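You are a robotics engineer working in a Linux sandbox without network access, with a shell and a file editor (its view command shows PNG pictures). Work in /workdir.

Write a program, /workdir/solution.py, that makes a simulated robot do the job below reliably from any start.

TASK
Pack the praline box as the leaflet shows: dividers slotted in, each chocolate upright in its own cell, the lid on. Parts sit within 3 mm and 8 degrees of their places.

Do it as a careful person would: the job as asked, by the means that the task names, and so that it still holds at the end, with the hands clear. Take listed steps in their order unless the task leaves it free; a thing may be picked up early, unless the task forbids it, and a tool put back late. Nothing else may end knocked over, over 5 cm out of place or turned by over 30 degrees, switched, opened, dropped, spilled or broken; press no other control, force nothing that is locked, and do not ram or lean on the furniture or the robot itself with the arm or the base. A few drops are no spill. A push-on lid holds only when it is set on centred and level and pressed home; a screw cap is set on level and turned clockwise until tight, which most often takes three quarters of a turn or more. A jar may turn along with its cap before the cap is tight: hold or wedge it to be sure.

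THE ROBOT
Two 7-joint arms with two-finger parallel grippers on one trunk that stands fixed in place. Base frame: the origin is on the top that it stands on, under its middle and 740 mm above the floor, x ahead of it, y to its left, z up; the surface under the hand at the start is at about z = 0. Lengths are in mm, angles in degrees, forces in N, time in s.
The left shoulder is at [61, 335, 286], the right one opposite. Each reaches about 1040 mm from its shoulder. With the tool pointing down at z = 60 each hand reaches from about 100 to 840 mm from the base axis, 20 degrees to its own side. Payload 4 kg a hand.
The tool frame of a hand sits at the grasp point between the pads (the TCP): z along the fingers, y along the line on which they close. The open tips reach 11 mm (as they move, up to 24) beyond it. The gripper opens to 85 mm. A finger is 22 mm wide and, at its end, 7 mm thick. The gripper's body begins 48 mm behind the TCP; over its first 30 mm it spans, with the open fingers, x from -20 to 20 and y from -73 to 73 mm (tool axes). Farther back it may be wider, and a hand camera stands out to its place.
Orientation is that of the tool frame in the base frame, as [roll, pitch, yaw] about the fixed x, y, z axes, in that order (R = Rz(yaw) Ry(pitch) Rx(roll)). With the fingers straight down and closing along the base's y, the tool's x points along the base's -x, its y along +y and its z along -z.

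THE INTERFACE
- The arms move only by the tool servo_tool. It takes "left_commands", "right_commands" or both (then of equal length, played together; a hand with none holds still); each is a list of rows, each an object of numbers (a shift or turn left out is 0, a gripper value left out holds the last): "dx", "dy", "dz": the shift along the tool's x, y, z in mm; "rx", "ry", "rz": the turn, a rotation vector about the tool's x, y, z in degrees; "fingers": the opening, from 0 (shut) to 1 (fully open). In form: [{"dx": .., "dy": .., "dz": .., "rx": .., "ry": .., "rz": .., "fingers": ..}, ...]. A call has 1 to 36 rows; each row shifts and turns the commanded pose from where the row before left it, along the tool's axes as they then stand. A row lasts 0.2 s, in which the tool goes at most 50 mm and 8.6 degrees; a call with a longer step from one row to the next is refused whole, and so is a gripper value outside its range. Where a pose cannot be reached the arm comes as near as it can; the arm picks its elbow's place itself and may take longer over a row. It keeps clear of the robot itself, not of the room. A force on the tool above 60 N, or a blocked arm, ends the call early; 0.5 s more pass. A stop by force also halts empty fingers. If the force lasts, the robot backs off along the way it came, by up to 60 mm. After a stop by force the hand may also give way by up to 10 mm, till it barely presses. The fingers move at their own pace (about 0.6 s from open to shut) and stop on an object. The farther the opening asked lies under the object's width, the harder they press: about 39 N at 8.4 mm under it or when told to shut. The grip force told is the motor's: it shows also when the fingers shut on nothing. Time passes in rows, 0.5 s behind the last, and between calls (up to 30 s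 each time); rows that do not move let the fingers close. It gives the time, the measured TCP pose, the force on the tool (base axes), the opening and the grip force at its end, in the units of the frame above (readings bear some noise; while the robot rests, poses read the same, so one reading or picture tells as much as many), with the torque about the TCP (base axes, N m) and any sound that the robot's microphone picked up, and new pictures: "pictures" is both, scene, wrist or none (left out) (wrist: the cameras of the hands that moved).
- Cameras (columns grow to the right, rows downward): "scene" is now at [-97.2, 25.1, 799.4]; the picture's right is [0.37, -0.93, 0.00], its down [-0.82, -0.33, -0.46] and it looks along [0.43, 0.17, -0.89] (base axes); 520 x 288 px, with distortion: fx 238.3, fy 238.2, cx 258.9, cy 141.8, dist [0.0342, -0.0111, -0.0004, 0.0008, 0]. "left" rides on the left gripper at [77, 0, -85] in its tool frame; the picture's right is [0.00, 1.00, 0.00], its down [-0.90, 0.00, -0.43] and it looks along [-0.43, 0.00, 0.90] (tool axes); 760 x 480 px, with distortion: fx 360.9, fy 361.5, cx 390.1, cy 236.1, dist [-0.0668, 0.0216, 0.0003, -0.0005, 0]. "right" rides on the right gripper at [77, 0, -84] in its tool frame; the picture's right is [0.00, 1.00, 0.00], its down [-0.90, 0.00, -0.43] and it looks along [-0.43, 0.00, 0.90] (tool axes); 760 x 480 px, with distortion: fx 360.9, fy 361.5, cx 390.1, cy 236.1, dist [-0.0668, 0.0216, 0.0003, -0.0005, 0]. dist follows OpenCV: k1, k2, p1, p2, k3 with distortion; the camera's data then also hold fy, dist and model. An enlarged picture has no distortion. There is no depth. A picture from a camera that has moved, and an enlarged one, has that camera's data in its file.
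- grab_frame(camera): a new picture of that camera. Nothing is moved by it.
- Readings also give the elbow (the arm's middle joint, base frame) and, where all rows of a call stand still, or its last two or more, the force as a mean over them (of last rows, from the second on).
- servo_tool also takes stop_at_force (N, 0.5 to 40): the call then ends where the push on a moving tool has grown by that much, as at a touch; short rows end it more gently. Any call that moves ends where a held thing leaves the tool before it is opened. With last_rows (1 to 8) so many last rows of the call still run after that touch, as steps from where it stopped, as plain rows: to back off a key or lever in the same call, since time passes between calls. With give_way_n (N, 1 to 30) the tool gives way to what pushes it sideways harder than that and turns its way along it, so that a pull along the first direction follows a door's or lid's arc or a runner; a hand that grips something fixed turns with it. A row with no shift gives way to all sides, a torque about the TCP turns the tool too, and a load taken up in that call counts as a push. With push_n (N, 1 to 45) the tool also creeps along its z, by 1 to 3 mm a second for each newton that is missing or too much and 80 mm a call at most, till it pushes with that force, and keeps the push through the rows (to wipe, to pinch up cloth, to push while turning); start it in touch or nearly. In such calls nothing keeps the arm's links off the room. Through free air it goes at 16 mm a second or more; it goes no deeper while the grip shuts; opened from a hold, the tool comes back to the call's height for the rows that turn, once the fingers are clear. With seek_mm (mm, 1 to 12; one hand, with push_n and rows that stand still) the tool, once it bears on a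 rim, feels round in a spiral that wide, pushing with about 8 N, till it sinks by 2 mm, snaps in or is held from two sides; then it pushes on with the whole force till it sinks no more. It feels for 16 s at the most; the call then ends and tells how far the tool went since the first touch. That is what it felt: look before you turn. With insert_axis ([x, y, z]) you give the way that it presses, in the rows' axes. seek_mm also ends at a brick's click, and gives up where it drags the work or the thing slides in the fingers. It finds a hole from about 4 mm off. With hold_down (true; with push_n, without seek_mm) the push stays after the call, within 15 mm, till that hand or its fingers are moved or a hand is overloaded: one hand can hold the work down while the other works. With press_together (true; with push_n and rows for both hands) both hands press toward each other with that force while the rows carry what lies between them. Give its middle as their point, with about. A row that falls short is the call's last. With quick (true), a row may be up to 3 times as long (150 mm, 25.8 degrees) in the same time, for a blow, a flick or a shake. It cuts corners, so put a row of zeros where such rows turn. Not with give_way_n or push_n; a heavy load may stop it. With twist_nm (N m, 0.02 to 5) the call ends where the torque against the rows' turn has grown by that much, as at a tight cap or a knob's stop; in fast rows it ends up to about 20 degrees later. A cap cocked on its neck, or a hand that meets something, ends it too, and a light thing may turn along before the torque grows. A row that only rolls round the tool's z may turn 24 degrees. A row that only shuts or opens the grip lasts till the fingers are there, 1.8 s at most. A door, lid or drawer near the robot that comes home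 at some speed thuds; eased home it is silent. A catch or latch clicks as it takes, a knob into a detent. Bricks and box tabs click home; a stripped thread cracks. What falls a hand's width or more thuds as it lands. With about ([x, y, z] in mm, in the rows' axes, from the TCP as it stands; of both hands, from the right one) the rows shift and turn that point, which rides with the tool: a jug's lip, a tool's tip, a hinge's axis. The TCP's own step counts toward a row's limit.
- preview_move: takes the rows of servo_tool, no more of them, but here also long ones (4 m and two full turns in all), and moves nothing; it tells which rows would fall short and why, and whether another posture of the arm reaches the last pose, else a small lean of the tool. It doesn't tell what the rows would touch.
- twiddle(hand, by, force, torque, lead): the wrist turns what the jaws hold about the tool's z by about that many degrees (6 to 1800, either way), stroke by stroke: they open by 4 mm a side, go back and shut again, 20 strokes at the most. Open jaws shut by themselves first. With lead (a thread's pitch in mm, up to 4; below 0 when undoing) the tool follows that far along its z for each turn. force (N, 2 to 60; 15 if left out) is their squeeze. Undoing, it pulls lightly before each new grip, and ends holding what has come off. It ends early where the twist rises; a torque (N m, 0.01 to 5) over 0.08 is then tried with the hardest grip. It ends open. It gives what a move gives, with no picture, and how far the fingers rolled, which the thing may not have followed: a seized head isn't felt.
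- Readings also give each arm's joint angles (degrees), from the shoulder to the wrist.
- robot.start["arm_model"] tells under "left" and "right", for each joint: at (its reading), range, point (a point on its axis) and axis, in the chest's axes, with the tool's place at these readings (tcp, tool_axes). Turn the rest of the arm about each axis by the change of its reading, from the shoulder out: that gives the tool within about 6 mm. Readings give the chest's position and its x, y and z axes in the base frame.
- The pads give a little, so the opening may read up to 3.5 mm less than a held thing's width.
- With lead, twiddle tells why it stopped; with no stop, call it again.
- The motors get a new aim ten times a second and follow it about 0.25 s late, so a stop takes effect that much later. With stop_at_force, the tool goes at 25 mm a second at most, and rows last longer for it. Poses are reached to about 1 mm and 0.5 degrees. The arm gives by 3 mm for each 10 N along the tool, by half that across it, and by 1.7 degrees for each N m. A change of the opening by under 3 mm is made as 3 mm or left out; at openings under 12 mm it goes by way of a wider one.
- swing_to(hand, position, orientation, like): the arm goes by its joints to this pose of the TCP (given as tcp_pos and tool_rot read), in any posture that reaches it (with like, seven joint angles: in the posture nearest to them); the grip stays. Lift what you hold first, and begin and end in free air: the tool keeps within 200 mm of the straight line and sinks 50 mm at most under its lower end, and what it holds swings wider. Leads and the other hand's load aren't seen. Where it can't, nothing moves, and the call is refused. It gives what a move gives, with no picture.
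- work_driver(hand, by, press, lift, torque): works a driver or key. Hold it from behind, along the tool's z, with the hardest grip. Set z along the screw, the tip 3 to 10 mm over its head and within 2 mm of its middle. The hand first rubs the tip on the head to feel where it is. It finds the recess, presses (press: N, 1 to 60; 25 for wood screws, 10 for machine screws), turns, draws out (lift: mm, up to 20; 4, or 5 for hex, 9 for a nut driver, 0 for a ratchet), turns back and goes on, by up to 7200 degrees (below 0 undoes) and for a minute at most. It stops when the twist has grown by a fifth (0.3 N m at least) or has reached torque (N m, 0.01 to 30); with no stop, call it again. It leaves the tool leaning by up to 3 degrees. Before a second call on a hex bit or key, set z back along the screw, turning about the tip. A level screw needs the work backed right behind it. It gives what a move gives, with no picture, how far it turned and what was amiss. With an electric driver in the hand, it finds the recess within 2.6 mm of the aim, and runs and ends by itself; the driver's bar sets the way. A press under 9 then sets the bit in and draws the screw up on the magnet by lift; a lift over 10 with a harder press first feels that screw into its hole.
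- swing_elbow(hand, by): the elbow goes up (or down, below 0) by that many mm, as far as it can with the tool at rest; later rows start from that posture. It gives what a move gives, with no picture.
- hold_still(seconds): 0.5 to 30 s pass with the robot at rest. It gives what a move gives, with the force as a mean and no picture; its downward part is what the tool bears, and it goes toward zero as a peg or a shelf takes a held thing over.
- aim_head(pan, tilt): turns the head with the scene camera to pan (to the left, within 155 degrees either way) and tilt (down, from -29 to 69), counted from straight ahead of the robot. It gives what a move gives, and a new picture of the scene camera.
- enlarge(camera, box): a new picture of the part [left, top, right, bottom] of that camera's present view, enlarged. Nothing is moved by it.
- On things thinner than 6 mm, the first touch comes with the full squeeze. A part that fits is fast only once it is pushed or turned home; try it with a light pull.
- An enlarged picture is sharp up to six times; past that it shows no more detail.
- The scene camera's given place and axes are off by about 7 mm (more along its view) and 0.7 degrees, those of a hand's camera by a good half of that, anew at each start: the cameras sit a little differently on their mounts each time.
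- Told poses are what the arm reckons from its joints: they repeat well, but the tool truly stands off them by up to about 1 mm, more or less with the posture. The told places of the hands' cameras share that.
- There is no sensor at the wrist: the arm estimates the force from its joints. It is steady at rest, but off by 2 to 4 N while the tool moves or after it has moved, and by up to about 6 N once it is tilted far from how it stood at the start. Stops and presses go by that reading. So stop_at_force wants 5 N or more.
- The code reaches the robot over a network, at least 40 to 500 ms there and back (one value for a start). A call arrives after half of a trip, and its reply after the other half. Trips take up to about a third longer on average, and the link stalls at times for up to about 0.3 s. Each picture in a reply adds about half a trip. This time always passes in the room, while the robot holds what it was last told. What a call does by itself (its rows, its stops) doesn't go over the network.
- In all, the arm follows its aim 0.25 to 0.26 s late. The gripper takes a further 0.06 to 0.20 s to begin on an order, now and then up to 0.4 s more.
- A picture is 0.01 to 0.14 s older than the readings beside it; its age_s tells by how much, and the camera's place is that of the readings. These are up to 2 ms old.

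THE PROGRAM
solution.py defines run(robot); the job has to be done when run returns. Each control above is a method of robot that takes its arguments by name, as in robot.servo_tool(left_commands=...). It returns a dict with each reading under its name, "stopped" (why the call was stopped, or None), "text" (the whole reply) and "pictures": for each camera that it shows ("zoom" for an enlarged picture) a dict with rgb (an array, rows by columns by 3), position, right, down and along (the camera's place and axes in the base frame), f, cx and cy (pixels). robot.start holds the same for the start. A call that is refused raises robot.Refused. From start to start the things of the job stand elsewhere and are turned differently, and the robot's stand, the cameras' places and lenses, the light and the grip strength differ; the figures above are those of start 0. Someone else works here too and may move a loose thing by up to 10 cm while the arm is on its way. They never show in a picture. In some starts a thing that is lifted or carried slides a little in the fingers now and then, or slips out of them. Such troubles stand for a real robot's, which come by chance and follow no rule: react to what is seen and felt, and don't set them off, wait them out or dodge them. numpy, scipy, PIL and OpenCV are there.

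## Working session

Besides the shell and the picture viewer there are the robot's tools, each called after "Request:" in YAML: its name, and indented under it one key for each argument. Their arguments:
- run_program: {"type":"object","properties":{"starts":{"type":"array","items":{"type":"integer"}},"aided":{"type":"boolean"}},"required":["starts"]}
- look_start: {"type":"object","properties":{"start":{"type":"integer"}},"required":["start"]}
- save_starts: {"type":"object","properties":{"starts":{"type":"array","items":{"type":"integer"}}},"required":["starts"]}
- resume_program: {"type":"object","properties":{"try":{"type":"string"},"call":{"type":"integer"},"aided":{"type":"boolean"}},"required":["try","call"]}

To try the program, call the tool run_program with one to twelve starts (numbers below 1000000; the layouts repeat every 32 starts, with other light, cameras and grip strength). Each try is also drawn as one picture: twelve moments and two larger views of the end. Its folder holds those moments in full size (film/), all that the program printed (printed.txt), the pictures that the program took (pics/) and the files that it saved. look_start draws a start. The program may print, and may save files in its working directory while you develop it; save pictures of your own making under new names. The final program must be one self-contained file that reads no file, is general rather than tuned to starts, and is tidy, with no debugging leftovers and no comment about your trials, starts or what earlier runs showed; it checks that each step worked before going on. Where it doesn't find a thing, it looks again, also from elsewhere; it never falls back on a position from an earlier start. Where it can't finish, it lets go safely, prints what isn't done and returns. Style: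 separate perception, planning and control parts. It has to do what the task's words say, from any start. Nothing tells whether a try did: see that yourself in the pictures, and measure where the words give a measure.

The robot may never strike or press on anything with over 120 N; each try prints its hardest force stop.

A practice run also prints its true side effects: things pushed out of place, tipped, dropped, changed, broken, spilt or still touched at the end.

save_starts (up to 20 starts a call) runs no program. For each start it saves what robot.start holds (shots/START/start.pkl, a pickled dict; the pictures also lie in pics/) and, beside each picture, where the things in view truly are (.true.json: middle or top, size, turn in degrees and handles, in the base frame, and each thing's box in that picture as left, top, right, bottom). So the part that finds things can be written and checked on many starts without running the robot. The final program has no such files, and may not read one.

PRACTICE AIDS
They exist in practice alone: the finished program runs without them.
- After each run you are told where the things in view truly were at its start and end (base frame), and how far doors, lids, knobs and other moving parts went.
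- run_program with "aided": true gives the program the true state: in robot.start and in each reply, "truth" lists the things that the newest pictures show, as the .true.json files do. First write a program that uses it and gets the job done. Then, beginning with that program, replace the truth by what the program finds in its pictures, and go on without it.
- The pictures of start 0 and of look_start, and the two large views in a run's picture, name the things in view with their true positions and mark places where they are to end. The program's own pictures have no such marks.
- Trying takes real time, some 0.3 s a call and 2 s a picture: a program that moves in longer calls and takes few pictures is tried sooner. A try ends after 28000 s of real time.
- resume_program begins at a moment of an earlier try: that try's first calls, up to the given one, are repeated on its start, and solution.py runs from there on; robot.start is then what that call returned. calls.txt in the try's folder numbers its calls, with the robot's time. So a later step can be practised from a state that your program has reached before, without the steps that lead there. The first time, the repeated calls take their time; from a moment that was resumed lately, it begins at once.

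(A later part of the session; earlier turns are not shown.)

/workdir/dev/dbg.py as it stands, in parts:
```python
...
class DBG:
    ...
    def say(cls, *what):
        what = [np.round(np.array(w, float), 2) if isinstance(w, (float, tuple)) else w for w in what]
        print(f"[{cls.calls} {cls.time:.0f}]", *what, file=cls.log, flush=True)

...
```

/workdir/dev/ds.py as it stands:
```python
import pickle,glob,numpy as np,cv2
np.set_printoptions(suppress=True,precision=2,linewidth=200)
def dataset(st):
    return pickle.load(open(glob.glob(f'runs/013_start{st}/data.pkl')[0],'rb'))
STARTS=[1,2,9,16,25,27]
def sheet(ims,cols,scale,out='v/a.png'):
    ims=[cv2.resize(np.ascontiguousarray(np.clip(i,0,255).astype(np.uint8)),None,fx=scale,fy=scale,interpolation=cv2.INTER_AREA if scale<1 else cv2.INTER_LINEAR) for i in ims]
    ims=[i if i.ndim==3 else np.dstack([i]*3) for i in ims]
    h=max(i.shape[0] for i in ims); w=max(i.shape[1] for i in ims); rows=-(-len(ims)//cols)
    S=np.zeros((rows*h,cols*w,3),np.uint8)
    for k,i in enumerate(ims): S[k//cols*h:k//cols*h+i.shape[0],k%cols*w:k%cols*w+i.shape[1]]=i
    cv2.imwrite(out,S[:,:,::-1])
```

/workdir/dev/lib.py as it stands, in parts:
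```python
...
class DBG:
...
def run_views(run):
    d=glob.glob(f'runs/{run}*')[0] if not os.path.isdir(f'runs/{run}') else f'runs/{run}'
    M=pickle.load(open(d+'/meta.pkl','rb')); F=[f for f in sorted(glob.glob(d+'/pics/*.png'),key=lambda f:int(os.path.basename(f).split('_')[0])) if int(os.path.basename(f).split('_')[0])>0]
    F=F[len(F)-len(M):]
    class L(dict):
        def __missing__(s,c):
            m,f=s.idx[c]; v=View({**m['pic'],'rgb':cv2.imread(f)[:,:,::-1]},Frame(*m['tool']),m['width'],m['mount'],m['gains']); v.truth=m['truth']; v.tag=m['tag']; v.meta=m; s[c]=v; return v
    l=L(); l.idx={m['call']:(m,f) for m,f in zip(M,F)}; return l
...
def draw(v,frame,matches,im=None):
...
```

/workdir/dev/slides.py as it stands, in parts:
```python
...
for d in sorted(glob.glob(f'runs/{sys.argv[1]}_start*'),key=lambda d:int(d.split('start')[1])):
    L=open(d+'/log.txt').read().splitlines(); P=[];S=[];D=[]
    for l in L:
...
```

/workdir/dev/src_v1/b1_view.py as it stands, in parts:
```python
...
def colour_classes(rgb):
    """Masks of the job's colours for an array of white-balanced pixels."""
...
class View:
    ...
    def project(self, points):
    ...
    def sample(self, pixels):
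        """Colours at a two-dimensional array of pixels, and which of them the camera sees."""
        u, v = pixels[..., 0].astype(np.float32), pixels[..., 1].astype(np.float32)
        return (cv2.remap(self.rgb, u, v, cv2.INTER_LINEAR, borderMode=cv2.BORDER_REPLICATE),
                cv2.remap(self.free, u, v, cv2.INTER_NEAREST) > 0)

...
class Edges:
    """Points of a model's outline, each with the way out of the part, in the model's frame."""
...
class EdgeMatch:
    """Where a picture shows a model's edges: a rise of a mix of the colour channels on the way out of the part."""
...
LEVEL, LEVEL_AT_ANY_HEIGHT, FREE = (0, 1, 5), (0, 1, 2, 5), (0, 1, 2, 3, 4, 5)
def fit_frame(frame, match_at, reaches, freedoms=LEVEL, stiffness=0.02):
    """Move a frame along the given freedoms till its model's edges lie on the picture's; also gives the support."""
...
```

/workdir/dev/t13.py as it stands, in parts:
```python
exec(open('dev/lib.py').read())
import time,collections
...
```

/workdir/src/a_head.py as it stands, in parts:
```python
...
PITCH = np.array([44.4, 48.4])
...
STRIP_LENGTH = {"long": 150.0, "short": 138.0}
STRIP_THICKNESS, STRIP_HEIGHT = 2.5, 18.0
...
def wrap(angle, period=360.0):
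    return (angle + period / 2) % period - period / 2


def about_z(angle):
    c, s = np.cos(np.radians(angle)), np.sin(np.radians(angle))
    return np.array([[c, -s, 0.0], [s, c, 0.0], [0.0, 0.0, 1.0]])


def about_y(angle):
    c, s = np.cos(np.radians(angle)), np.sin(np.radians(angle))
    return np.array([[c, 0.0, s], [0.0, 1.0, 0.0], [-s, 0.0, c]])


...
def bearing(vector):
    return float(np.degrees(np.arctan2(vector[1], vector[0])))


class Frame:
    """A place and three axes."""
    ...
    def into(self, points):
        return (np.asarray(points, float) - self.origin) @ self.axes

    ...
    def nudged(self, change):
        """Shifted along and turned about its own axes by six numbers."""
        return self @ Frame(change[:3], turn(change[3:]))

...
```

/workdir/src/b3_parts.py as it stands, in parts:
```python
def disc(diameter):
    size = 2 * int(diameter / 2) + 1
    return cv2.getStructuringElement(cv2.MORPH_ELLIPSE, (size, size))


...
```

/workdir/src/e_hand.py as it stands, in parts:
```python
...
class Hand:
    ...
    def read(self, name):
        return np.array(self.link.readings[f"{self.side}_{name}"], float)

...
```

Request:
run_program:
  starts: [112,113,114,115,116,117,118,119,120,121]
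  aided: true

```text
start 112: the program ran to its end; ended at 343 s after 158 calls; force stops 0; side effects: none; picture: runs/025_start112/film.png
truly, at the start (base frame, mm): long divider strip middle [130.0, 85.0, 22.0], turned -79.0 degrees; long divider strip middle [162.0, 91.0, 22.0], turned -79.0 degrees; short divider strip middle [195.0, 98.0, 22.0], turned -79.0 degrees; short divider strip middle [227.0, 104.0, 22.0], turned -79.0 degrees; ribboned lid middle [328.0, 125.0, 38.0], turned -79.0 degrees; cherry bonbon middle [298.0, -481.0, 16.0], turned -84.0 degrees; pistachio praline middle [315.0, -640.0, 16.0], turned -44.0 degrees; white truffle middle [306.0, -560.0, 16.0], turned -4.0 degrees; hazelnut praline middle [386.0, -552.0, 16.0], turned 36.0 degrees; foil bonbon middle [395.0, -631.0, 16.0], turned 76.0 degrees; hazelnut praline middle [377.0, -472.0, 16.0], turned 116.0 degrees; white truffle middle [237.0, -568.0, 16.0], turned 156.0 degrees; praline leaflet middle [563.0, -147.0, 133.0], turned -92.0 degrees; praline tray middle [326.0, -558.0, 6.0], turned -84.0 degrees; praline box middle [325.0, -215.0, 34.0], turned -90.0 degrees; packing jig middle [325.0, -215.0, 13.0], turned -90.0 degrees
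truly, at the end (base frame, mm): long divider strip middle [347.0, -214.0, 31.0], turned 90.0 degrees; long divider strip middle [307.0, -187.0, 40.0], turned 105.0 degrees; short divider strip middle [316.0, -181.0, 53.0], turned -180.0 degrees; short divider strip middle [227.0, 104.0, 22.0], turned -78.0 degrees; ribboned lid middle [328.0, 125.0, 38.0], turned -79.0 degrees; cherry bonbon middle [298.0, -481.0, 16.0], turned -84.0 degrees; hazelnut praline middle [377.0, -472.0, 16.0], turned 116.0 degrees; pistachio praline middle [245.0, -648.0, 16.0], turned -164.0 degrees; divider board middle [260.0, 111.0, 10.0], turned -79.0 degrees; praline box middle [325.0, -215.0, 34.0], turned -90.0 degrees; packing jig middle [325.0, -215.0, 13.0], turned -90.0 degrees; praline leaflet middle [563.0, -147.0, 133.0], turned -92.0 degrees

start 113: the program ran to its end; ended at 301 s after 163 calls; force stops 0; side effects: none; picture: runs/025_start113/film.png
truly, at the start (base frame, mm): long divider strip middle [222.0, 478.0, 22.0], turned -80.0 degrees; short divider strip middle [255.0, 483.0, 22.0], turned -80.0 degrees; short divider strip middle [287.0, 489.0, 22.0], turned -80.0 degrees; ribboned lid middle [389.0, 506.0, 38.0], turned -80.0 degrees; cherry bonbon middle [195.0, -48.0, 16.0], turned -92.0 degrees; pistachio praline middle [190.0, -208.0, 16.0], turned -52.0 degrees; white truffle middle [192.0, -128.0, 16.0], turned -12.0 degrees; hazelnut praline middle [272.0, -130.0, 16.0], turned 28.0 degrees; foil bonbon middle [270.0, -210.0, 16.0], turned 68.0 degrees; hazelnut praline middle [275.0, -50.0, 16.0], turned 108.0 degrees; white truffle middle [122.0, -126.0, 16.0], turned 148.0 degrees; pistachio praline middle [120.0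, -206.0, 16.0], turned -172.0 degrees; cherry bonbon middle [125.0, -46.0, 16.0], turned -132.0 degrees; praline box middle [325.0, 185.0, 34.0], turned -90.0 degrees; divider board middle [321.0, 494.0, 10.0], turned -80.0 degrees; packing jig middle [325.0, 185.0, 13.0], turned -90.0 degrees
truly, at the end (base frame, mm): long divider strip middle [348.0, 183.0, 31.0], turned 90.0 degrees; short divider strip middle [326.0, 156.0, 49.0], turned 180.0 degrees; short divider strip middle [316.0, 219.0, 53.0], turned -180.0 degrees; ribboned lid middle [389.0, 506.0, 38.0], turned -80.0 degrees; cherry bonbon middle [195.0, -48.0, 16.0], turned -92.0 degrees; pistachio praline middle [190.0, -208.0, 16.0], turned -52.0 degrees; white truffle middle [192.0, -128.0, 16.0], turned -12.0 degrees; hazelnut praline middle [272.0, -130.0, 16.0], turned 28.0 degrees; foil bonbon middle [270.0, -210.0, 16.0], turned 68.0 degrees; hazelnut praline middle [275.0, -50.0, 16.0], turned 108.0 degrees; white truffle middle [122.0, -126.0, 16.0], turned 148.0 degrees; pistachio praline middle [120.0, -206.0, 16.0], turned -172.0 degrees; cherry bonbon middle [125.0, -46.0, 16.0], turned -132.0 degrees; praline box middle [325.0, 184.0, 34.0], turned -90.0 degrees; packing jig middle [325.0, 185.0, 13.0], turned -90.0 degrees; praline tray middle [212.0, -129.0, 6.0], turned -92.0 degrees

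start 114: the program ran to its end; ended at 280 s after 157 calls; force stops 0; side effects: none; picture: runs/025_start114/film.png
truly, at the start (base frame, mm): long divider strip middle [202.0, 351.0, 22.0], turned -90.0 degrees; long divider strip middle [235.0, 351.0, 22.0], turned -90.0 degrees; short divider strip middle [268.0, 351.0, 22.0], turned -90.0 degrees; short divider strip middle [301.0, 351.0, 22.0], turned -90.0 degrees; ribboned lid middle [404.0, 352.0, 38.0], turned -90.0 degrees; cherry bonbon middle [327.0, -193.0, 16.0], turned -104.0 degrees; pistachio praline middle [288.0, -348.0, 16.0], turned -64.0 degrees; white truffle middle [308.0, -271.0, 16.0], turned -24.0 degrees; hazelnut praline middle [385.0, -290.0, 16.0], turned 16.0 degrees; foil bonbon middle [366.0, -368.0, 16.0], turned 56.0 degrees; hazelnut praline middle [405.0, -213.0, 16.0], turned 96.0 degrees; white truffle middle [240.0, -253.0, 16.0], turned 136.0 degrees; pistachio praline middle [220.0, -331.0, 16.0], turned 176.0 degrees; cherry bonbon middle [259.0, -176.0, 16.0], turned -144.0 degrees; praline leaflet middle [629.0, 35.0, 133.0], turned -90.0 degrees; praline box middle [325.0, 35.0, 34.0], turned -90.0 degrees
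truly, at the end (base frame, mm): long divider strip middle [303.0, 34.0, 31.0], turned -90.0 degrees; long divider strip middle [348.0, 34.0, 31.0], turned -90.0 degrees; short divider strip middle [326.0, 58.0, 31.0], turned 180.0 degrees; short divider strip middle [329.0, 13.0, 52.0], turned -180.0 degrees; ribboned lid middle [404.0, 352.0, 38.0], turned -90.0 degrees; cherry bonbon middle [327.0, -193.0, 16.0], turned -104.0 degrees; pistachio praline middle [288.0, -348.0, 16.0], turned -64.0 degrees; white truffle middle [308.0, -271.0, 16.0], turned -24.0 degrees; hazelnut praline middle [385.0, -290.0, 16.0], turned 16.0 degrees; foil bonbon middle [366.0, -368.0, 16.0], turned 56.0 degrees; hazelnut praline middle [405.0, -213.0, 16.0], turned 96.0 degrees; white truffle middle [240.0, -253.0, 16.0], turned 136.0 degrees; pistachio praline middle [220.0, -331.0, 16.0], turned 176.0 degrees; cherry bonbon middle [259.0, -176.0, 16.0], turned -144.0 degrees; praline box middle [326.0, 34.0, 34.0], turned -90.0 degrees; praline tray middle [327.0, -275.0, 6.0], turned -104.0 degrees

start 115: the program ran to its end; ended at 236 s after 142 calls; force stops 0; side effects: none; picture: runs/025_start115/film.png
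truly, at the start (base frame, mm): short divider strip middle [259.0, 480.0, 22.0], turned -78.0 degrees; ribboned lid middle [360.0, 501.0, 38.0], turned -78.0 degrees; cherry bonbon middle [245.0, -20.0, 16.0], turned -87.0 degrees; pistachio praline middle [254.0, -180.0, 16.0], turned -47.0 degrees; white truffle middle [250.0, -100.0, 16.0], turned -7.0 degrees; hazelnut praline middle [329.0, -96.0, 16.0], turned 33.0 degrees; foil bonbon middle [334.0, -175.0, 16.0], turned 73.0 degrees; hazelnut praline middle [325.0, -16.0, 16.0], turned 113.0 degrees; white truffle middle [180.0, -105.0, 16.0], turned 153.0 degrees; pistachio praline middle [184.0, -184.0, 16.0], turned -167.0 degrees; cherry bonbon middle [175.0, -25.0, 16.0], turned -127.0 degrees; divider board middle [293.0, 487.0, 10.0], turned -78.0 degrees; praline box middle [325.0, 185.0, 34.0], turned -90.0 degrees; packing jig middle [325.0, 185.0, 13.0], turned -90.0 degrees; praline leaflet middle [606.0, 129.0, 133.0], turned -88.0 degrees; praline tray middle [269.0, -99.0, 6.0], turned -87.0 degrees
truly, at the end (base frame, mm): long divider strip middle [280.0, 280.0, 45.0], turned -109.0 degrees; long divider strip middle [295.0, 310.0, 39.0], turned -81.0 degrees; short divider strip middle [314.0, 226.0, 50.0], turned 178.0 degrees; short divider strip middle [313.0, 171.0, 46.0], turned 180.0 degrees; ribboned lid middle [360.0, 501.0, 38.0], turned -78.0 degrees; cherry bonbon middle [245.0, -20.0, 16.0], turned -87.0 degrees; pistachio praline middle [254.0, -180.0, 16.0], turned -47.0 degrees; white truffle middle [250.0, -100.0, 16.0], turned -7.0 degrees; hazelnut praline middle [329.0, -96.0, 16.0], turned 33.0 degrees; foil bonbon middle [334.0, -175.0, 16.0], turned 73.0 degrees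; hazelnut praline middle [325.0, -16.0, 16.0], turned 113.0 degrees; white truffle middle [180.0, -105.0, 16.0], turned 153.0 degrees; pistachio praline middle [184.0, -184.0, 16.0], turned -167.0 degrees; cherry bonbon middle [175.0, -25.0, 16.0], turned -127.0 degrees; praline box middle [325.0, 185.0, 34.0], turned -90.0 degrees; packing jig middle [325.0, 185.0, 13.0], turned -90.0 degrees

start 116: the program ran to its end; ended at 329 s after 170 calls; force stops 0; side effects: none; picture: runs/025_start116/film.png
truly, at the start (base frame, mm): long divider strip middle [63.0, 607.0, 22.0], turned -107.0 degrees; ribboned lid middle [256.0, 548.0, 38.0], turned -107.0 degrees; cherry bonbon middle [282.0, -23.0, 16.0], turned -102.0 degrees; pistachio praline middle [250.0, -179.0, 16.0], turned -62.0 degrees; white truffle middle [266.0, -101.0, 16.0], turned -22.0 degrees; hazelnut praline middle [344.0, -117.0, 16.0], turned 18.0 degrees; foil bonbon middle [328.0, -196.0, 16.0], turned 58.0 degrees; hazelnut praline middle [361.0, -39.0, 16.0], turned 98.0 degrees; white truffle middle [198.0, -87.0, 16.0], turned 138.0 degrees; pistachio praline middle [181.0, -165.0, 16.0], turned 178.0 degrees; cherry bonbon middle [214.0, -8.0, 16.0], turned -142.0 degrees; praline tray middle [286.0, -105.0, 6.0], turned -102.0 degrees; praline leaflet middle [579.0, 235.0, 133.0], turned -90.0 degrees; praline box middle [275.0, 235.0, 34.0], turned -90.0 degrees; divider board middle [190.0, 568.0, 10.0], turned -107.0 degrees; packing jig middle [275.0, 235.0, 13.0], turned -90.0 degrees
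truly, at the end (base frame, mm): long divider strip middle [296.0, 234.0, 31.0], turned 90.0 degrees; long divider strip middle [252.0, 234.0, 31.0], turned 90.0 degrees; short divider strip middle [283.0, 345.0, 19.0], turned -173.0 degrees; short divider strip middle [302.0, 334.0, 21.0], turned -172.0 degrees; ribboned lid middle [256.0, 547.0, 38.0], turned -107.0 degrees; cherry bonbon middle [282.0, -23.0, 16.0], turned -102.0 degrees; pistachio praline middle [250.0, -179.0, 16.0], turned -62.0 degrees; white truffle middle [266.0, -101.0, 16.0], turned -22.0 degrees; hazelnut praline middle [344.0, -117.0, 16.0], turned 18.0 degrees; foil bonbon middle [328.0, -196.0, 16.0], turned 58.0 degrees; hazelnut praline middle [361.0, -39.0, 16.0], turned 98.0 degrees; white truffle middle [198.0, -87.0, 16.0], turned 138.0 degrees; pistachio praline middle [181.0, -165.0, 16.0], turned 178.0 degrees; cherry bonbon middle [214.0, -8.0, 16.0], turned -142.0 degrees; praline box middle [274.0, 234.0, 34.0], turned -90.0 degrees; packing jig middle [275.0, 235.0, 13.0], turned -90.0 degrees

start 117: the program ran to its end; ended at 285 s after 158 calls; force stops 0; side effects: none; picture: runs/025_start117/film.png
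truly, at the start (base frame, mm): long divider strip middle [143.0, 130.0, 22.0], turned -93.0 degrees; long divider strip middle [176.0, 129.0, 22.0], turned -93.0 degrees; short divider strip middle [209.0, 127.0, 22.0], turned -93.0 degrees; short divider strip middle [242.0, 126.0, 22.0], turned -93.0 degrees; ribboned lid middle [344.0, 121.0, 38.0], turned -93.0 degrees; cherry bonbon middle [245.0, -454.0, 16.0], turned -93.0 degrees; pistachio praline middle [238.0, -614.0, 16.0], turned -53.0 degrees; white truffle middle [242.0, -534.0, 16.0], turned -13.0 degrees; hazelnut praline middle [322.0, -538.0, 16.0], turned 27.0 degrees; foil bonbon middle [318.0, -618.0, 16.0], turned 67.0 degrees; hazelnut praline middle [325.0, -458.0, 16.0], turned 107.0 degrees; praline leaflet middle [563.0, -192.0, 133.0], turned -93.0 degrees; praline tray middle [262.0, -535.0, 6.0], turned -93.0 degrees; praline box middle [325.0, -215.0, 34.0], turned -90.0 degrees; packing jig middle [325.0, -215.0, 13.0], turned -90.0 degrees; divider board middle [275.0, 125.0, 10.0], turned -93.0 degrees
truly, at the end (base frame, mm): long divider strip middle [347.0, -216.0, 31.0], turned 90.0 degrees; long divider strip middle [326.0, -33.0, 9.0], turned 179.0 degrees; short divider strip middle [326.0, -195.0, 54.0], turned 180.0 degrees; short divider strip middle [243.0, 126.0, 22.0], turned -93.0 degrees; ribboned lid middle [346.0, 121.0, 38.0], turned -93.0 degrees; hazelnut praline middle [325.0, -458.0, 16.0], turned 107.0 degrees; pistachio praline middle [168.0, -611.0, 16.0], turned -173.0 degrees; divider board middle [277.0, 124.0, 10.0], turned -93.0 degrees; praline box middle [325.0, -216.0, 34.0], turned -90.0 degrees; packing jig middle [325.0, -215.0, 13.0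], turned -90.0 degrees; praline leaflet middle [563.0, -192.0, 133.0], turned -93.0 degrees; fountain parts board middle [120.0, 940.0, 10.0], turned -90.0 degrees

start 118: the program ran to its end; ended at 228 s after 142 calls; force stops 0; side effects: none; picture: runs/025_start118/film.png
truly, at the start (base frame, mm): long divider strip middle [195.0, 281.0, 22.0], turned -84.0 degrees; long divider strip middle [227.0, 285.0, 22.0], turned -84.0 degrees; short divider strip middle [260.0, 288.0, 22.0], turned -84.0 degrees; short divider strip middle [293.0, 292.0, 22.0], turned -84.0 degrees; ribboned lid middle [395.0, 304.0, 38.0], turned -84.0 degrees; cherry bonbon middle [309.0, -230.0, 16.0], turned -96.0 degrees; pistachio praline middle [293.0, -389.0, 16.0], turned -56.0 degrees; white truffle middle [301.0, -309.0, 16.0], turned -16.0 degrees; hazelnut praline middle [380.0, -317.0, 16.0], turned 24.0 degrees; foil bonbon middle [372.0, -397.0, 16.0], turned 64.0 degrees; hazelnut praline middle [389.0, -238.0, 16.0], turned 104.0 degrees; white truffle middle [231.0, -302.0, 16.0], turned 144.0 degrees; pistachio praline middle [223.0, -381.0, 16.0], turned -176.0 degrees; cherry bonbon middle [240.0, -222.0, 16.0], turned -136.0 degrees; praline leaflet middle [610.0, -59.0, 133.0], turned -92.0 degrees; praline tray middle [321.0, -311.0, 6.0], turned -96.0 degrees
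truly, at the end (base frame, mm): long divider strip middle [195.0, 281.0, 22.0], turned -84.0 degrees; long divider strip middle [314.0, 43.0, 46.0], turned -103.0 degrees; short divider strip middle [325.0, -5.0, 40.0], turned -169.0 degrees; short divider strip middle [314.0, 132.0, 21.0], turned -137.0 degrees; ribboned lid middle [395.0, 304.0, 38.0], turned -84.0 degrees; cherry bonbon middle [309.0, -230.0, 16.0], turned -96.0 degrees; pistachio praline middle [293.0, -389.0, 16.0], turned -56.0 degrees; white truffle middle [301.0, -309.0, 16.0], turned -16.0 degrees; hazelnut praline middle [380.0, -317.0, 16.0], turned 24.0 degrees; foil bonbon middle [372.0, -397.0, 16.0], turned 64.0 degrees; hazelnut praline middle [389.0, -238.0, 16.0], turned 104.0 degrees; white truffle middle [231.0, -302.0, 16.0], turned 144.0 degrees; pistachio praline middle [223.0, -381.0, 16.0], turned -176.0 degrees; cherry bonbon middle [240.0, -222.0, 16.0], turned -136.0 degrees; praline box middle [325.0, -16.0, 34.0], turned -90.0 degrees; packing jig middle [325.0, -15.0, 13.0], turned -90.0 degrees

start 119: the program ran to its end; ended at 302 s after 195 calls; force stops 0; side effects: none; picture: runs/025_start119/film.png
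truly, at the start (base frame, mm): long divider strip middle [209.0, 388.0, 22.0], turned -84.0 degrees; long divider strip middle [242.0, 391.0, 22.0], turned -84.0 degrees; short divider strip middle [275.0, 394.0, 22.0], turned -84.0 degrees; short divider strip middle [308.0, 397.0, 22.0], turned -84.0 degrees; ribboned lid middle [410.0, 407.0, 38.0], turned -84.0 degrees; cherry bonbon middle [286.0, -166.0, 16.0], turned -74.0 degrees; pistachio praline middle [331.0, -319.0, 16.0], turned -34.0 degrees; white truffle middle [309.0, -242.0, 16.0], turned 6.0 degrees; hazelnut praline middle [385.0, -220.0, 16.0], turned 46.0 degrees; foil bonbon middle [408.0, -297.0, 16.0], turned 86.0 degrees; hazelnut praline middle [363.0, -143.0, 16.0], turned 126.0 degrees; white truffle middle [241.0, -262.0, 16.0], turned 166.0 degrees; pistachio praline middle [264.0, -339.0, 16.0], turned -154.0 degrees; cherry bonbon middle [219.0, -185.0, 16.0], turned -114.0 degrees; praline tray middle [328.0, -237.0, 6.0], turned -74.0 degrees; praline leaflet middle [629.0, 85.0, 133.0], turned -90.0 degrees
truly, at the end (base frame, mm): long divider strip middle [302.0, 87.0, 31.0], turned -90.0 degrees; long divider strip middle [347.0, 87.0, 31.0], turned -90.0 degrees; short divider strip middle [324.0, 111.0, 31.0], turned 180.0 degrees; short divider strip middle [308.0, 397.0, 22.0], turned -85.0 degrees; ribboned lid middle [410.0, 407.0, 38.0], turned -85.0 degrees; cherry bonbon middle [286.0, -166.0, 16.0], turned -74.0 degrees; pistachio praline middle [331.0, -319.0, 16.0], turned -34.0 degrees; white truffle middle [309.0, -242.0, 16.0], turned 6.0 degrees; hazelnut praline middle [385.0, -220.0, 16.0], turned 46.0 degrees; foil bonbon middle [408.0, -297.0,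 16.0], turned 86.0 degrees; hazelnut praline middle [363.0, -143.0, 16.0], turned 126.0 degrees; white truffle middle [241.0, -262.0, 16.0], turned 166.0 degrees; pistachio praline middle [264.0, -339.0, 16.0], turned -154.0 degrees; cherry bonbon middle [219.0, -185.0, 16.0], turned -114.0 degrees; divider board middle [341.0, 400.0, 10.0], turned -85.0 degrees; praline box middle [325.0, 86.0, 34.0], turned -90.0 degrees

start 120: the program ran to its end; ended at 298 s after 158 calls; force stops 0; side effects: none; picture: runs/025_start120/film.png
truly, at the start (base frame, mm): long divider strip middle [192.0, 316.0, 22.0], turned -93.0 degrees; long divider strip middle [225.0, 315.0, 22.0], turned -93.0 degrees; short divider strip middle [258.0, 313.0, 22.0], turned -93.0 degrees; short divider strip middle [291.0, 312.0, 22.0], turned -93.0 degrees; ribboned lid middle [394.0, 307.0, 38.0], turned -93.0 degrees; cherry bonbon middle [291.0, -233.0, 16.0], turned -97.0 degrees; pistachio praline middle [273.0, -392.0, 16.0], turned -57.0 degrees; white truffle middle [282.0, -313.0, 16.0], turned -17.0 degrees; hazelnut praline middle [362.0, -322.0, 16.0], turned 23.0 degrees; foil bonbon middle [352.0, -401.0, 16.0], turned 63.0 degrees; hazelnut praline middle [371.0, -242.0, 16.0], turned 103.0 degrees; white truffle middle [213.0, -304.0, 16.0], turned 143.0 degrees; pistachio praline middle [203.0, -384.0, 16.0], turned -177.0 degrees; cherry bonbon middle [222.0, -225.0, 16.0], turned -137.0 degrees; praline leaflet middle [595.0, 33.0, 133.0], turned -90.0 degrees; praline box middle [325.0, -15.0, 34.0], turned -90.0 degrees
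truly, at the end (base frame, mm): long divider strip middle [303.0, -14.0, 31.0], turned 90.0 degrees; long divider strip middle [348.0, -14.0, 31.0], turned -90.0 degrees; short divider strip middle [325.0, 10.0, 31.0], turned 180.0 degrees; short divider strip middle [327.0, -41.0, 54.0], turned -180.0 degrees; ribboned lid middle [394.0, 307.0, 38.0], turned -93.0 degrees; cherry bonbon middle [291.0, -233.0, 16.0], turned -97.0 degrees; pistachio praline middle [273.0, -392.0, 16.0], turned -57.0 degrees; white truffle middle [282.0, -313.0, 16.0], turned -17.0 degrees; hazelnut praline middle [362.0, -322.0, 16.0], turned 23.0 degrees; foil bonbon middle [352.0, -401.0, 16.0], turned 63.0 degrees; hazelnut praline middle [371.0, -242.0, 16.0], turned 103.0 degrees; white truffle middle [213.0, -304.0, 16.0], turned 143.0 degrees; pistachio praline middle [203.0, -384.0, 16.0], turned -177.0 degrees; cherry bonbon middle [222.0, -225.0, 16.0], turned -137.0 degrees; praline tray middle [302.0, -315.0, 6.0], turned -97.0 degrees; praline box middle [325.0, -15.0, 34.0], turned -90.0 degrees

start 121: the program ran to its end; ended at 347 s after 170 calls; force stops 0; side effects: none; picture: runs/025_start121/film.png
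truly, at the start (base frame, mm): long divider strip middle [147.0, 63.0, 22.0], turned -79.0 degrees; long divider strip middle [179.0, 69.0, 22.0], turned -79.0 degrees; short divider strip middle [212.0, 75.0, 22.0], turned -79.0 degrees; short divider strip middle [244.0, 82.0, 22.0], turned -79.0 degrees; ribboned lid middle [345.0, 101.0, 38.0], turned -79.0 degrees; cherry bonbon middle [266.0, -480.0, 16.0], turned -99.0 degrees; pistachio praline middle [242.0, -638.0, 16.0], turned -59.0 degrees; white truffle middle [254.0, -559.0, 16.0], turned -19.0 degrees; hazelnut praline middle [333.0, -571.0, 16.0], turned 21.0 degrees; foil bonbon middle [321.0, -651.0, 16.0], turned 61.0 degrees; hazelnut praline middle [345.0, -492.0, 16.0], turned 101.0 degrees; white truffle middle [185.0, -549.0, 16.0], turned 141.0 degrees; pistachio praline middle [173.0, -628.0, 16.0], turned -179.0 degrees; cherry bonbon middle [197.0, -470.0, 16.0], turned -139.0 degrees; praline tray middle [274.0, -562.0, 6.0], turned -99.0 degrees; praline leaflet middle [589.0, -267.0, 133.0], turned -93.0 degrees
truly, at the end (base frame, mm): long divider strip middle [148.0, 63.0, 22.0], turned -79.0 degrees; long divider strip middle [348.0, -215.0, 31.0], turned 90.0 degrees; short divider strip middle [315.0, -181.0, 53.0], turned -180.0 degrees; short divider strip middle [330.0, -242.0, 45.0], turned 0.0 degrees; ribboned lid middle [346.0, 101.0, 38.0], turned -79.0 degrees; hazelnut praline middle [345.0, -492.0, 16.0], turned 101.0 degrees; praline box middle [325.0, -215.0, 34.0], turned -90.0 degrees; packing jig middle [325.0, -215.0, 13.0], turned -90.0 degrees; praline leaflet middle [589.0, -267.0, 133.0], turned -93.0 degrees; praline tray middle [274.0, -562.0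, 6.0], turned -99.0 degrees; divider board middle [279.0, 88.0, 10.0], turned -79.0 degrees
```

```bash
cd /workdir; cat > dev/falls.py <<'E'
exec(open('dev/lib.py').read())
import re,ast
def falls(run='025'):
    for d in sorted(glob.glob(f'runs/{run}_start*')):
        V=run_views(d[5:]); fall=None
        for l in open(d+'/log.txt'):
            c=int(l[1:].split()[0])
            if 'FALL' in l: fall=(l.split()[4],ast.literal_eval(l[l.index('{'):]),c)
            if ' SET ' in l:
                w=l.split(); calls=[k for k in V.idx if k<=c][-5:]
                if fall: calls=[k for k in calls if k>fall[2]]
                yield dict(name=d[-3:]+':'+str(c),kind=w[3],spot=np.array(list(map(float,w[4:7]))),how=fall[0] if fall else 'seated',truth=fall[1] if fall else None,V=V,calls=calls)
                fall=None
if __name__=='__main__':
    ims=[]
    for s in falls():
        if s['truth'] is None: continue
        t=s['truth']; print(s['name'],s['kind'],s['how'],t['centre'],t['size'],t['yaw'],t['tilt'],t['foot_top_z'],len(s['calls']))
        v=s['V'][s['calls'][0]]; u=v.project(np.array(t['centre'])).astype(int)
        ims.append(np.pad(v.rgb,((200,200),(200,200),(0,0)))[u[1]+50:u[1]+350,u[0]+50:u[0]+350])
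    sheet(ims,6,0.85)
E
python3 dev/falls.py
```

```text
112:100 long route [307.0, -187.0, 40.0] [150.0, 3.0, 18.0] 105.0 93 [22.0, 58.0] 5
112:129 short over [316.0, -181.0, 53.0] [138.0, 3.0, 18.0] -180.0 6 [36.0, 69.0] 5
112:158 short lift [227.0, 104.0, 22.0] [138.0, 3.0, 18.0] -78.0 0 [13.0, 31.0] 5
113:105 long lift [190.0, 472.0, 22.0] [150.0, 3.0, 18.0] -80.0 1 [13.0, 31.0] 2
113:134 short over [316.0, 219.0, 53.0] [138.0, 3.0, 18.0] -180.0 6 [36.0, 69.0] 5
113:163 short in [326.0, 156.0, 49.0] [138.0, 3.0, 18.0] 180.0 0 [40.0, 58.0] 5
114:157 short in [329.0, 13.0, 52.0] [138.0, 3.0, 18.0] -180.0 6 [36.0, 68.0] 5
115:70 long route [301.0, 306.0, 48.0] [150.0, 3.0, 18.0] -85.0 15 [20.0, 76.0] 4
115:92 long route [273.0, 277.0, 50.0] [150.0, 3.0, 18.0] -84.0 38 [-1.0, 102.0] 5
115:117 short over [313.0, 228.0, 52.0] [138.0, 3.0, 18.0] 175.0 74 [22.0, 82.0] 5
115:142 short route [313.0, 171.0, 46.0] [138.0, 3.0, 18.0] 180.0 13 [22.0, 70.0] 5
116:145 short route [283.0, 345.0, 19.0] [138.0, 3.0, 18.0] -173.0 90 [18.0, 21.0] 5
116:170 short route [302.0, 334.0, 21.0] [138.0, 3.0, 18.0] -172.0 99 [18.0, 24.0] 5
117:99 long route [326.0, -33.0, 9.0] [150.0, 3.0, 18.0] 179.0 0 [0.0, 18.0] 5
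117:130 short in [326.0, -195.0, 54.0] [138.0, 3.0, 18.0] 180.0 4 [40.0, 68.0] 5
117:158 short lift [243.0, 126.0, 22.0] [138.0, 3.0, 18.0] -93.0 0 [13.0, 31.0] 5
118:72 long route [195.0, 281.0, 22.0] [150.0, 3.0, 18.0] -84.0 8 [13.0, 31.0] 4
118:94 long route [295.0, 78.0, 50.0] [150.0, 3.0, 18.0] -88.0 35 [-1.0, 101.0] 5
118:118 short in [325.0, 9.0, 34.0] [138.0, 3.0, 18.0] 180.0 3 [23.0, 45.0] 5
118:142 short route [314.0, 132.0, 21.0] [138.0, 3.0, 18.0] -137.0 89 [18.0, 23.0] 5
119:195 short lift [308.0, 397.0, 22.0] [138.0, 3.0, 18.0] -85.0 4 [13.0, 31.0] 4
120:158 short in [327.0, -41.0, 54.0] [138.0, 3.0, 18.0] -180.0 4 [40.0, 68.0] 5
121:107 long lift [147.0, 63.0, 22.0] [150.0, 3.0, 18.0] -79.0 0 [13.0, 31.0] 4
121:138 short over [315.0, -181.0, 53.0] [138.0, 3.0, 18.0] -180.0 6 [36.0, 69.0] 5
121:169 short in [330.0, -242.0, 45.0] [138.0, 3.0, 18.0] 0.0 12 [22.0, 69.0] 5
```

View /workdir/v/a.png

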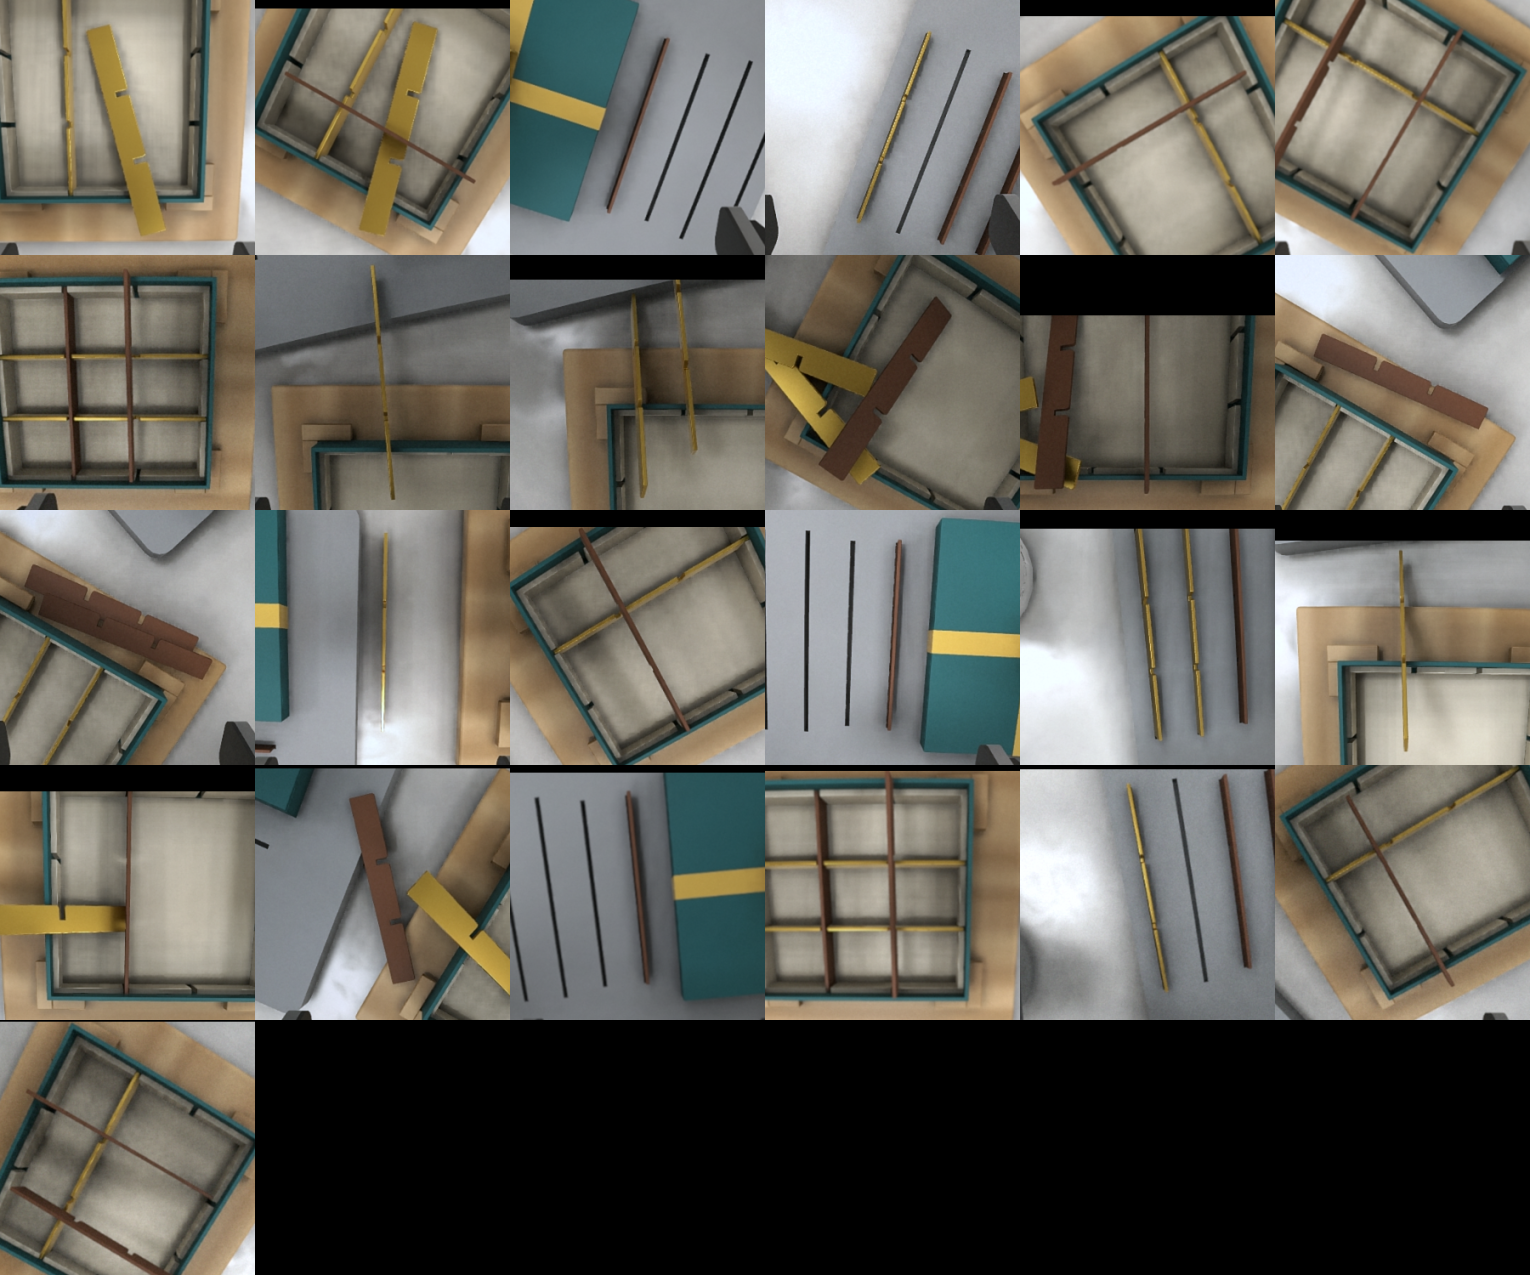

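```bash
cd /workdir; cat > src/b5_stray.py <<'E'
class Silhouette:
    """Where a picture has the colour of one kind of strip."""

    def __init__(self, view, kind):
        self.mask = colour_classes(cv2.GaussianBlur(view.rgb, (0, 0), 0.7))["gold" if kind == "long" else "brown"]
        self.view = copy.copy(view)
        self.view.rgb = np.dstack([100 * self.mask, 100 * cv2.dilate(self.mask.astype(np.uint8), disc(3)),
                                   np.zeros_like(self.mask)]).astype(np.float32)
        self.half = np.array([STRIP_LENGTH[kind], STRIP_THICKNESS, STRIP_HEIGHT]) / 2

    def votes(self, points):
        """For an array of points: 1 where they have the colour, -1 where not, 0 where they are out of sight."""
        colours, seen = self.view.sample(self.view.project(points))
        return np.where(colours[..., 1] > 50, 1, -1) * seen

    def overlap(self, middle):
        """Pixels of a strip about this frame that have the colour, less those that do not."""
        corners = self.view.project(middle.out(self.half * list(product((1, -1), repeat=3))))
        covered = np.zeros_like(self.view.free)
        cv2.fillConvexPoly(covered, cv2.convexHull(np.round(corners * 8).astype(np.int32)), 1, shift=3)
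        inside = self.mask[(covered & self.view.free) > 0]
        return 2 * int(inside.sum()) - inside.size

    def match(self, middle, reach):
        """The outline of a strip about this frame, matched to the colour's border."""
        camera, lines = middle.into(self.view.camera.origin), []
        for along, first, second in ((0, 1, 2), (1, 2, 0), (2, 0, 1)):
            for signs in product((1, -1), repeat=2):
                normals = np.eye(3)[[first, second]] * np.array(signs)[:, None]
                if np.sum(normals @ camera > self.half[[first, second]]) == 1:
                    centre, span = normals.sum(axis=0) * self.half, 0.85 * np.eye(3)[along] * self.half
                    lines.append((centre - span, centre + span, normals.sum(axis=0)))
        return EdgeMatch(self.view, middle, Edges.along(lines, 3.0), reach, np.array([-1.0, 0, 0]))


def likeliest_bar(points, length, random):
    """The middle and direction of a bar of this length that takes in most points, and which points these are."""
    def members(centre, way):
        along = (points - centre) @ way
        near = np.sum((points - centre) ** 2, axis=1) - along ** 2 < 10 ** 2
        return near & (np.abs(along - np.median(along[near])) < length / 2 + 12), along

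    def worth(bar):
        inside, along = members(*bar)
        return np.minimum(np.bincount(((along[inside] - along[inside].min()) // 6).astype(int)), 25).sum()

    pairs = [(start, end - start) for start, end in points[random.integers(len(points), size=(400, 2))]]
    bars = [(start, span / np.linalg.norm(span)) for start, span in pairs if 40 < np.linalg.norm(span) < length]
    if not bars:
        return None
    centre, way = max(bars, key=worth)
    for _ in range(2):
        inside, _ = members(centre, way)
        centre = points[inside].mean(axis=0)
        way = np.linalg.svd(points[inside] - centre, full_matrices=False)[2][0]
    inside, along = members(centre, way)
    return centre + way * np.mean(np.percentile(along[inside], [1, 99])), way, inside


def fit_bar(silhouettes, centre, way):
    """The frame about a strip's middle that suits the pictures best, and the support for it."""
    def overlap(middle):
        return sum(silhouette.overlap(middle) for silhouette in silhouettes)

    def matches(middle, reach):
        return [silhouette.match(middle, reach) for silhouette in silhouettes]

    level = Frame(centre, about_z(bearing(way)) @ about_y(-np.degrees(np.arcsin(way[2]))))
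    fits = [fit_frame(level.nudged([0, 0, 0, roll, 0, 0]), matches, (14, 8, 4, 2.5), FREE)[0] for roll in (0, 45, 90, 135)]
    middle = max(fits, key=overlap)
    return middle, np.median([match.support(middle, 1.5) for match in matches(middle, 2.5)])


def notch_side(silhouettes, middle, kind):
    """1 or -1 as the notches open toward the frame's z or away from it; 0 if the pictures do not show it."""
    pitch = PITCH[1] if kind == "long" else PITCH[0]
    points = middle.out([[(end * pitch / 2 + x, 0, side * z) for end in (1, -1) for x in np.arange(-4, 4.1, 0.5)
                          for z in (4, 5.5, 7)] for side in (1, -1)])
    gaps = 0
    for silhouette in silhouettes:
        sight = middle.into(silhouette.view.camera.origin)
        if abs(sight[1]) > 0.6 * np.linalg.norm(sight):
            colours, seen = silhouette.view.sample(silhouette.view.project(points))
            gaps += np.diff(np.sum((colours[..., 0] < 50) * seen, axis=1))[0]
    return -np.sign(gaps) if abs(gaps) > 12 else 0


def find_strips_anyhow(views, place, kind):
    """The strips of a kind round a place, however they lie, from pictures taken on all sides of it."""
    silhouettes = [Silhouette(view, kind) for view in views]
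    x, y, z = np.meshgrid(np.arange(-130, 131, 2.0), np.arange(-130, 131, 2.0), np.arange(1, 100, 2.0), indexing="ij")
    points = np.stack([x + place[0], y + place[1], z], -1).reshape(len(x), -1, 3)
    votes = np.array([silhouette.votes(points) for silhouette in silhouettes])
    points = points[(np.sum(votes > 0, axis=0) >= 3) & (votes.sum(axis=0) >= 3)]
    random, strips = np.random.default_rng(0), []
    for _ in range(4):
        bar = likeliest_bar(points, STRIP_LENGTH[kind], random) if len(points) > 150 else None
        if bar is None:
            break
        points = points[~bar[2]]
        middle, support = fit_bar(silhouettes, *bar[:2])
        top = notch_side(silhouettes, middle, kind) * (1 if kind == "long" else -1)
        DBG.say("   bar", len(points), bar[2].sum(), fr(middle), support, top)  # DBG
        if support > 0.5:
            turned = (top or middle.axes[2, 2]) < 0
            strips.append(middle.nudged([0, 0, 0, 180 * turned, 0, 0]).nudged([0, 0, -STRIP_HEIGHT / 2, 0, 0, 0]))
    return strips
E
sed -i '1s/^/import copy\nfrom itertools import product\n\n/' src/a_head.py
cat >> dev/lib.py <<'E'
def fr(frame):
    return "(%.1f %.1f %.1f | %.1f %.1f %.1f)" % (*frame.origin, *Rotation.from_matrix(frame.axes).as_euler('xyz', degrees=True))
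E
cat > dev/t34.py <<'E'
__name__='x'
exec(open('dev/falls.py').read())
import sys,time
verbose=len(sys.argv)>1
if not verbose: DBG.say=staticmethod(lambda *a:0)
ims=[]
for s in falls():
    if verbose and s['name'] not in sys.argv[1:]: continue
    vs=[s['V'][c] for c in s['calls']]; t0=time.time()
    found=find_strips_anyhow(vs,s['spot'],s['kind'])
    T={tuple(t['centre']):t for v in vs for t in v.truth if s['kind'] in t['name']}.values()
    out=[]
    for f in found:
        m=f.out([0,0,9]); t=min(T,key=lambda t:np.linalg.norm(t['centre']-m))
        out.append('%s d%.1f dy%.0f tilt %.0f/%d'%('*' if s['truth'] and np.linalg.norm(np.subtract(t['centre'],s['truth']['centre']))<8 else ' ',np.linalg.norm(t['centre']-m),wrap(f.yaw-t['yaw'],180),np.degrees(np.arccos(f.axes[2,2])),t['tilt']))
    print(s['name'],s['kind'],s['how'],len(vs),'%.0fs'%(time.time()-t0),' | '.join(out),'' if not s['truth'] or any('*' in o for o in out) else 'MISSED')
    if verbose:
        for v in vs:
            S=Silhouette(v,s['kind']); im=v.rgb.clip(0,255).astype(np.uint8); im[S.mask]=im[S.mask]//2+np.array([127,0,127],np.uint8)
            for f in found: m=f.nudged([0,0,9,0,0,0]); im=draw(v,m,[S.match(m,2.5)],im)
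            ims.append(im)
if ims: sheet(ims,5 if len(ims)>6 else 3,0.42 if len(ims)>6 else .66)
E
python3 dev/t34.py
```

```text
112:71 long seated 5 1s   d2.6 dy-0 tilt 2/0 
112:100 long route 5 2s * d22.9 dy0 tilt 87/93 |   d4.0 dy-0 tilt 1/0 | * d2.2 dy0 tilt 92/93 | * d26.2 dy0 tilt 87/93 
112:129 short over 5 1s * d1.8 dy0 tilt 6/6 
112:158 short lift 5 1s  MISSED
113:66 long seated 5 1s   d0.4 dy0 tilt 2/0 |   d0.4 dy0 tilt 2/0 
113:105 long lift 2 0s  MISSED
113:134 short over 5 1s * d0.6 dy0 tilt 6/6 
113:163 short in 5 1s * d1.0 dy-0 tilt 0/0 |   d1.2 dy0 tilt 7/6 |   d8.6 dy0 tilt 6/6 
114:76 long seated 5 1s   d1.3 dy0 tilt 2/0 |   d1.4 dy0 tilt 2/0 
114:104 long seated 5 2s   d1.3 dy0 tilt 2/0 |   d0.5 dy-0 tilt 2/0 |   d1.3 dy0 tilt 2/0 |   d3.8 dy-0 tilt 1/0 
114:133 short seated 5 1s   d1.0 dy-0 tilt 2/0 
114:157 short in 5 1s * d0.6 dy-0 tilt 6/6 |   d4.2 dy-0 tilt 3/0 |   d1.0 dy-0 tilt 3/0 
115:70 long route 4 1s * d1.5 dy0 tilt 15/15 
115:92 long route 5 1s * d1.1 dy-0 tilt 37/38 
115:117 short over 5 1s * d0.8 dy-0 tilt 70/74 | * d0.8 dy-0 tilt 70/74 | * d0.8 dy-0 tilt 70/74 
115:142 short route 5 2s * d1.2 dy-0 tilt 13/13 |   d1.2 dy0 tilt 103/101 |   d1.2 dy0 tilt 103/101 |   d1.2 dy0 tilt 103/101 
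116:90 long seated 5 1s   d1.4 dy0 tilt 2/0 
116:121 long seated 5 1s   d0.9 dy0 tilt 3/0 |   d1.6 dy-0 tilt 0/1 |   d1.6 dy0 tilt 2/0 
116:145 short route 5 2s * d1.1 dy-1 tilt 85/90 | * d1.1 dy-1 tilt 85/90 | * d1.1 dy-1 tilt 85/90 | * d1.1 dy-1 tilt 85/90 
116:170 short route 5 2s * d1.8 dy0 tilt 97/99 |   d1.5 dy-1 tilt 88/90 
117:70 long seated 5 1s   d0.7 dy-0 tilt 1/1 |   d0.7 dy-0 tilt 1/1 
117:99 long route 5 2s  MISSED
117:130 short in 5 1s * d0.3 dy-0 tilt 4/4 
117:158 short lift 5 1s * d1.5 dy1 tilt 8/0 
118:72 long route 4 1s * d1.7 dy0 tilt 14/8 
118:94 long route 5 1s * d0.4 dy0 tilt 36/35 
118:118 short in 5 1s * d1.0 dy-0 tilt 2/3 
118:142 short route 5 2s * d0.7 dy-0 tilt 91/89 | * d0.7 dy-0 tilt 91/89 |   d0.4 dy-0 tilt 9/8 | * d0.7 dy-0 tilt 91/89 
119:77 long seated 5 1s   d0.5 dy-0 tilt 4/1 |   d0.4 dy-0 tilt 4/1 
119:144 long seated 5 2s   d0.5 dy-0 tilt 3/0 |   d1.2 dy0 tilt 1/0 |   d21.0 dy0 tilt 0/0 |   d0.9 dy-0 tilt 3/0 
119:174 short seated 5 1s   d1.4 dy-0 tilt 1/0 
119:195 short lift 4 0s * d1.1 dy0 tilt 5/4 
120:75 long seated 5 1s   d2.6 dy0 tilt 3/0 
120:105 long seated 5 1s   d2.4 dy0 tilt 4/0 |   d1.4 dy-0 tilt 3/0 |   d2.9 dy-0 tilt 4/0 
120:133 short seated 5 1s   d2.6 dy-0 tilt 0/0 |   d2.5 dy-0 tilt 0/0 
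120:158 short in 5 2s * d0.8 dy0 tilt 5/4 |   d1.4 dy-0 tilt 2/0 |   d9.1 dy-0 tilt 1/0 |   d1.4 dy-0 tilt 2/0 
121:72 long seated 5 1s   d2.5 dy0 tilt 4/0 
121:107 long lift 4 1s * d1.3 dy0 tilt 12/0 
121:138 short over 5 1s * d1.3 dy0 tilt 6/6 
121:169 short in 5 2s * d0.9 dy0 tilt 13/12 |   d1.5 dy0 tilt 6/6 |   d1.5 dy0 tilt 6/6 |   d1.6 dy0 tilt 6/6 
```

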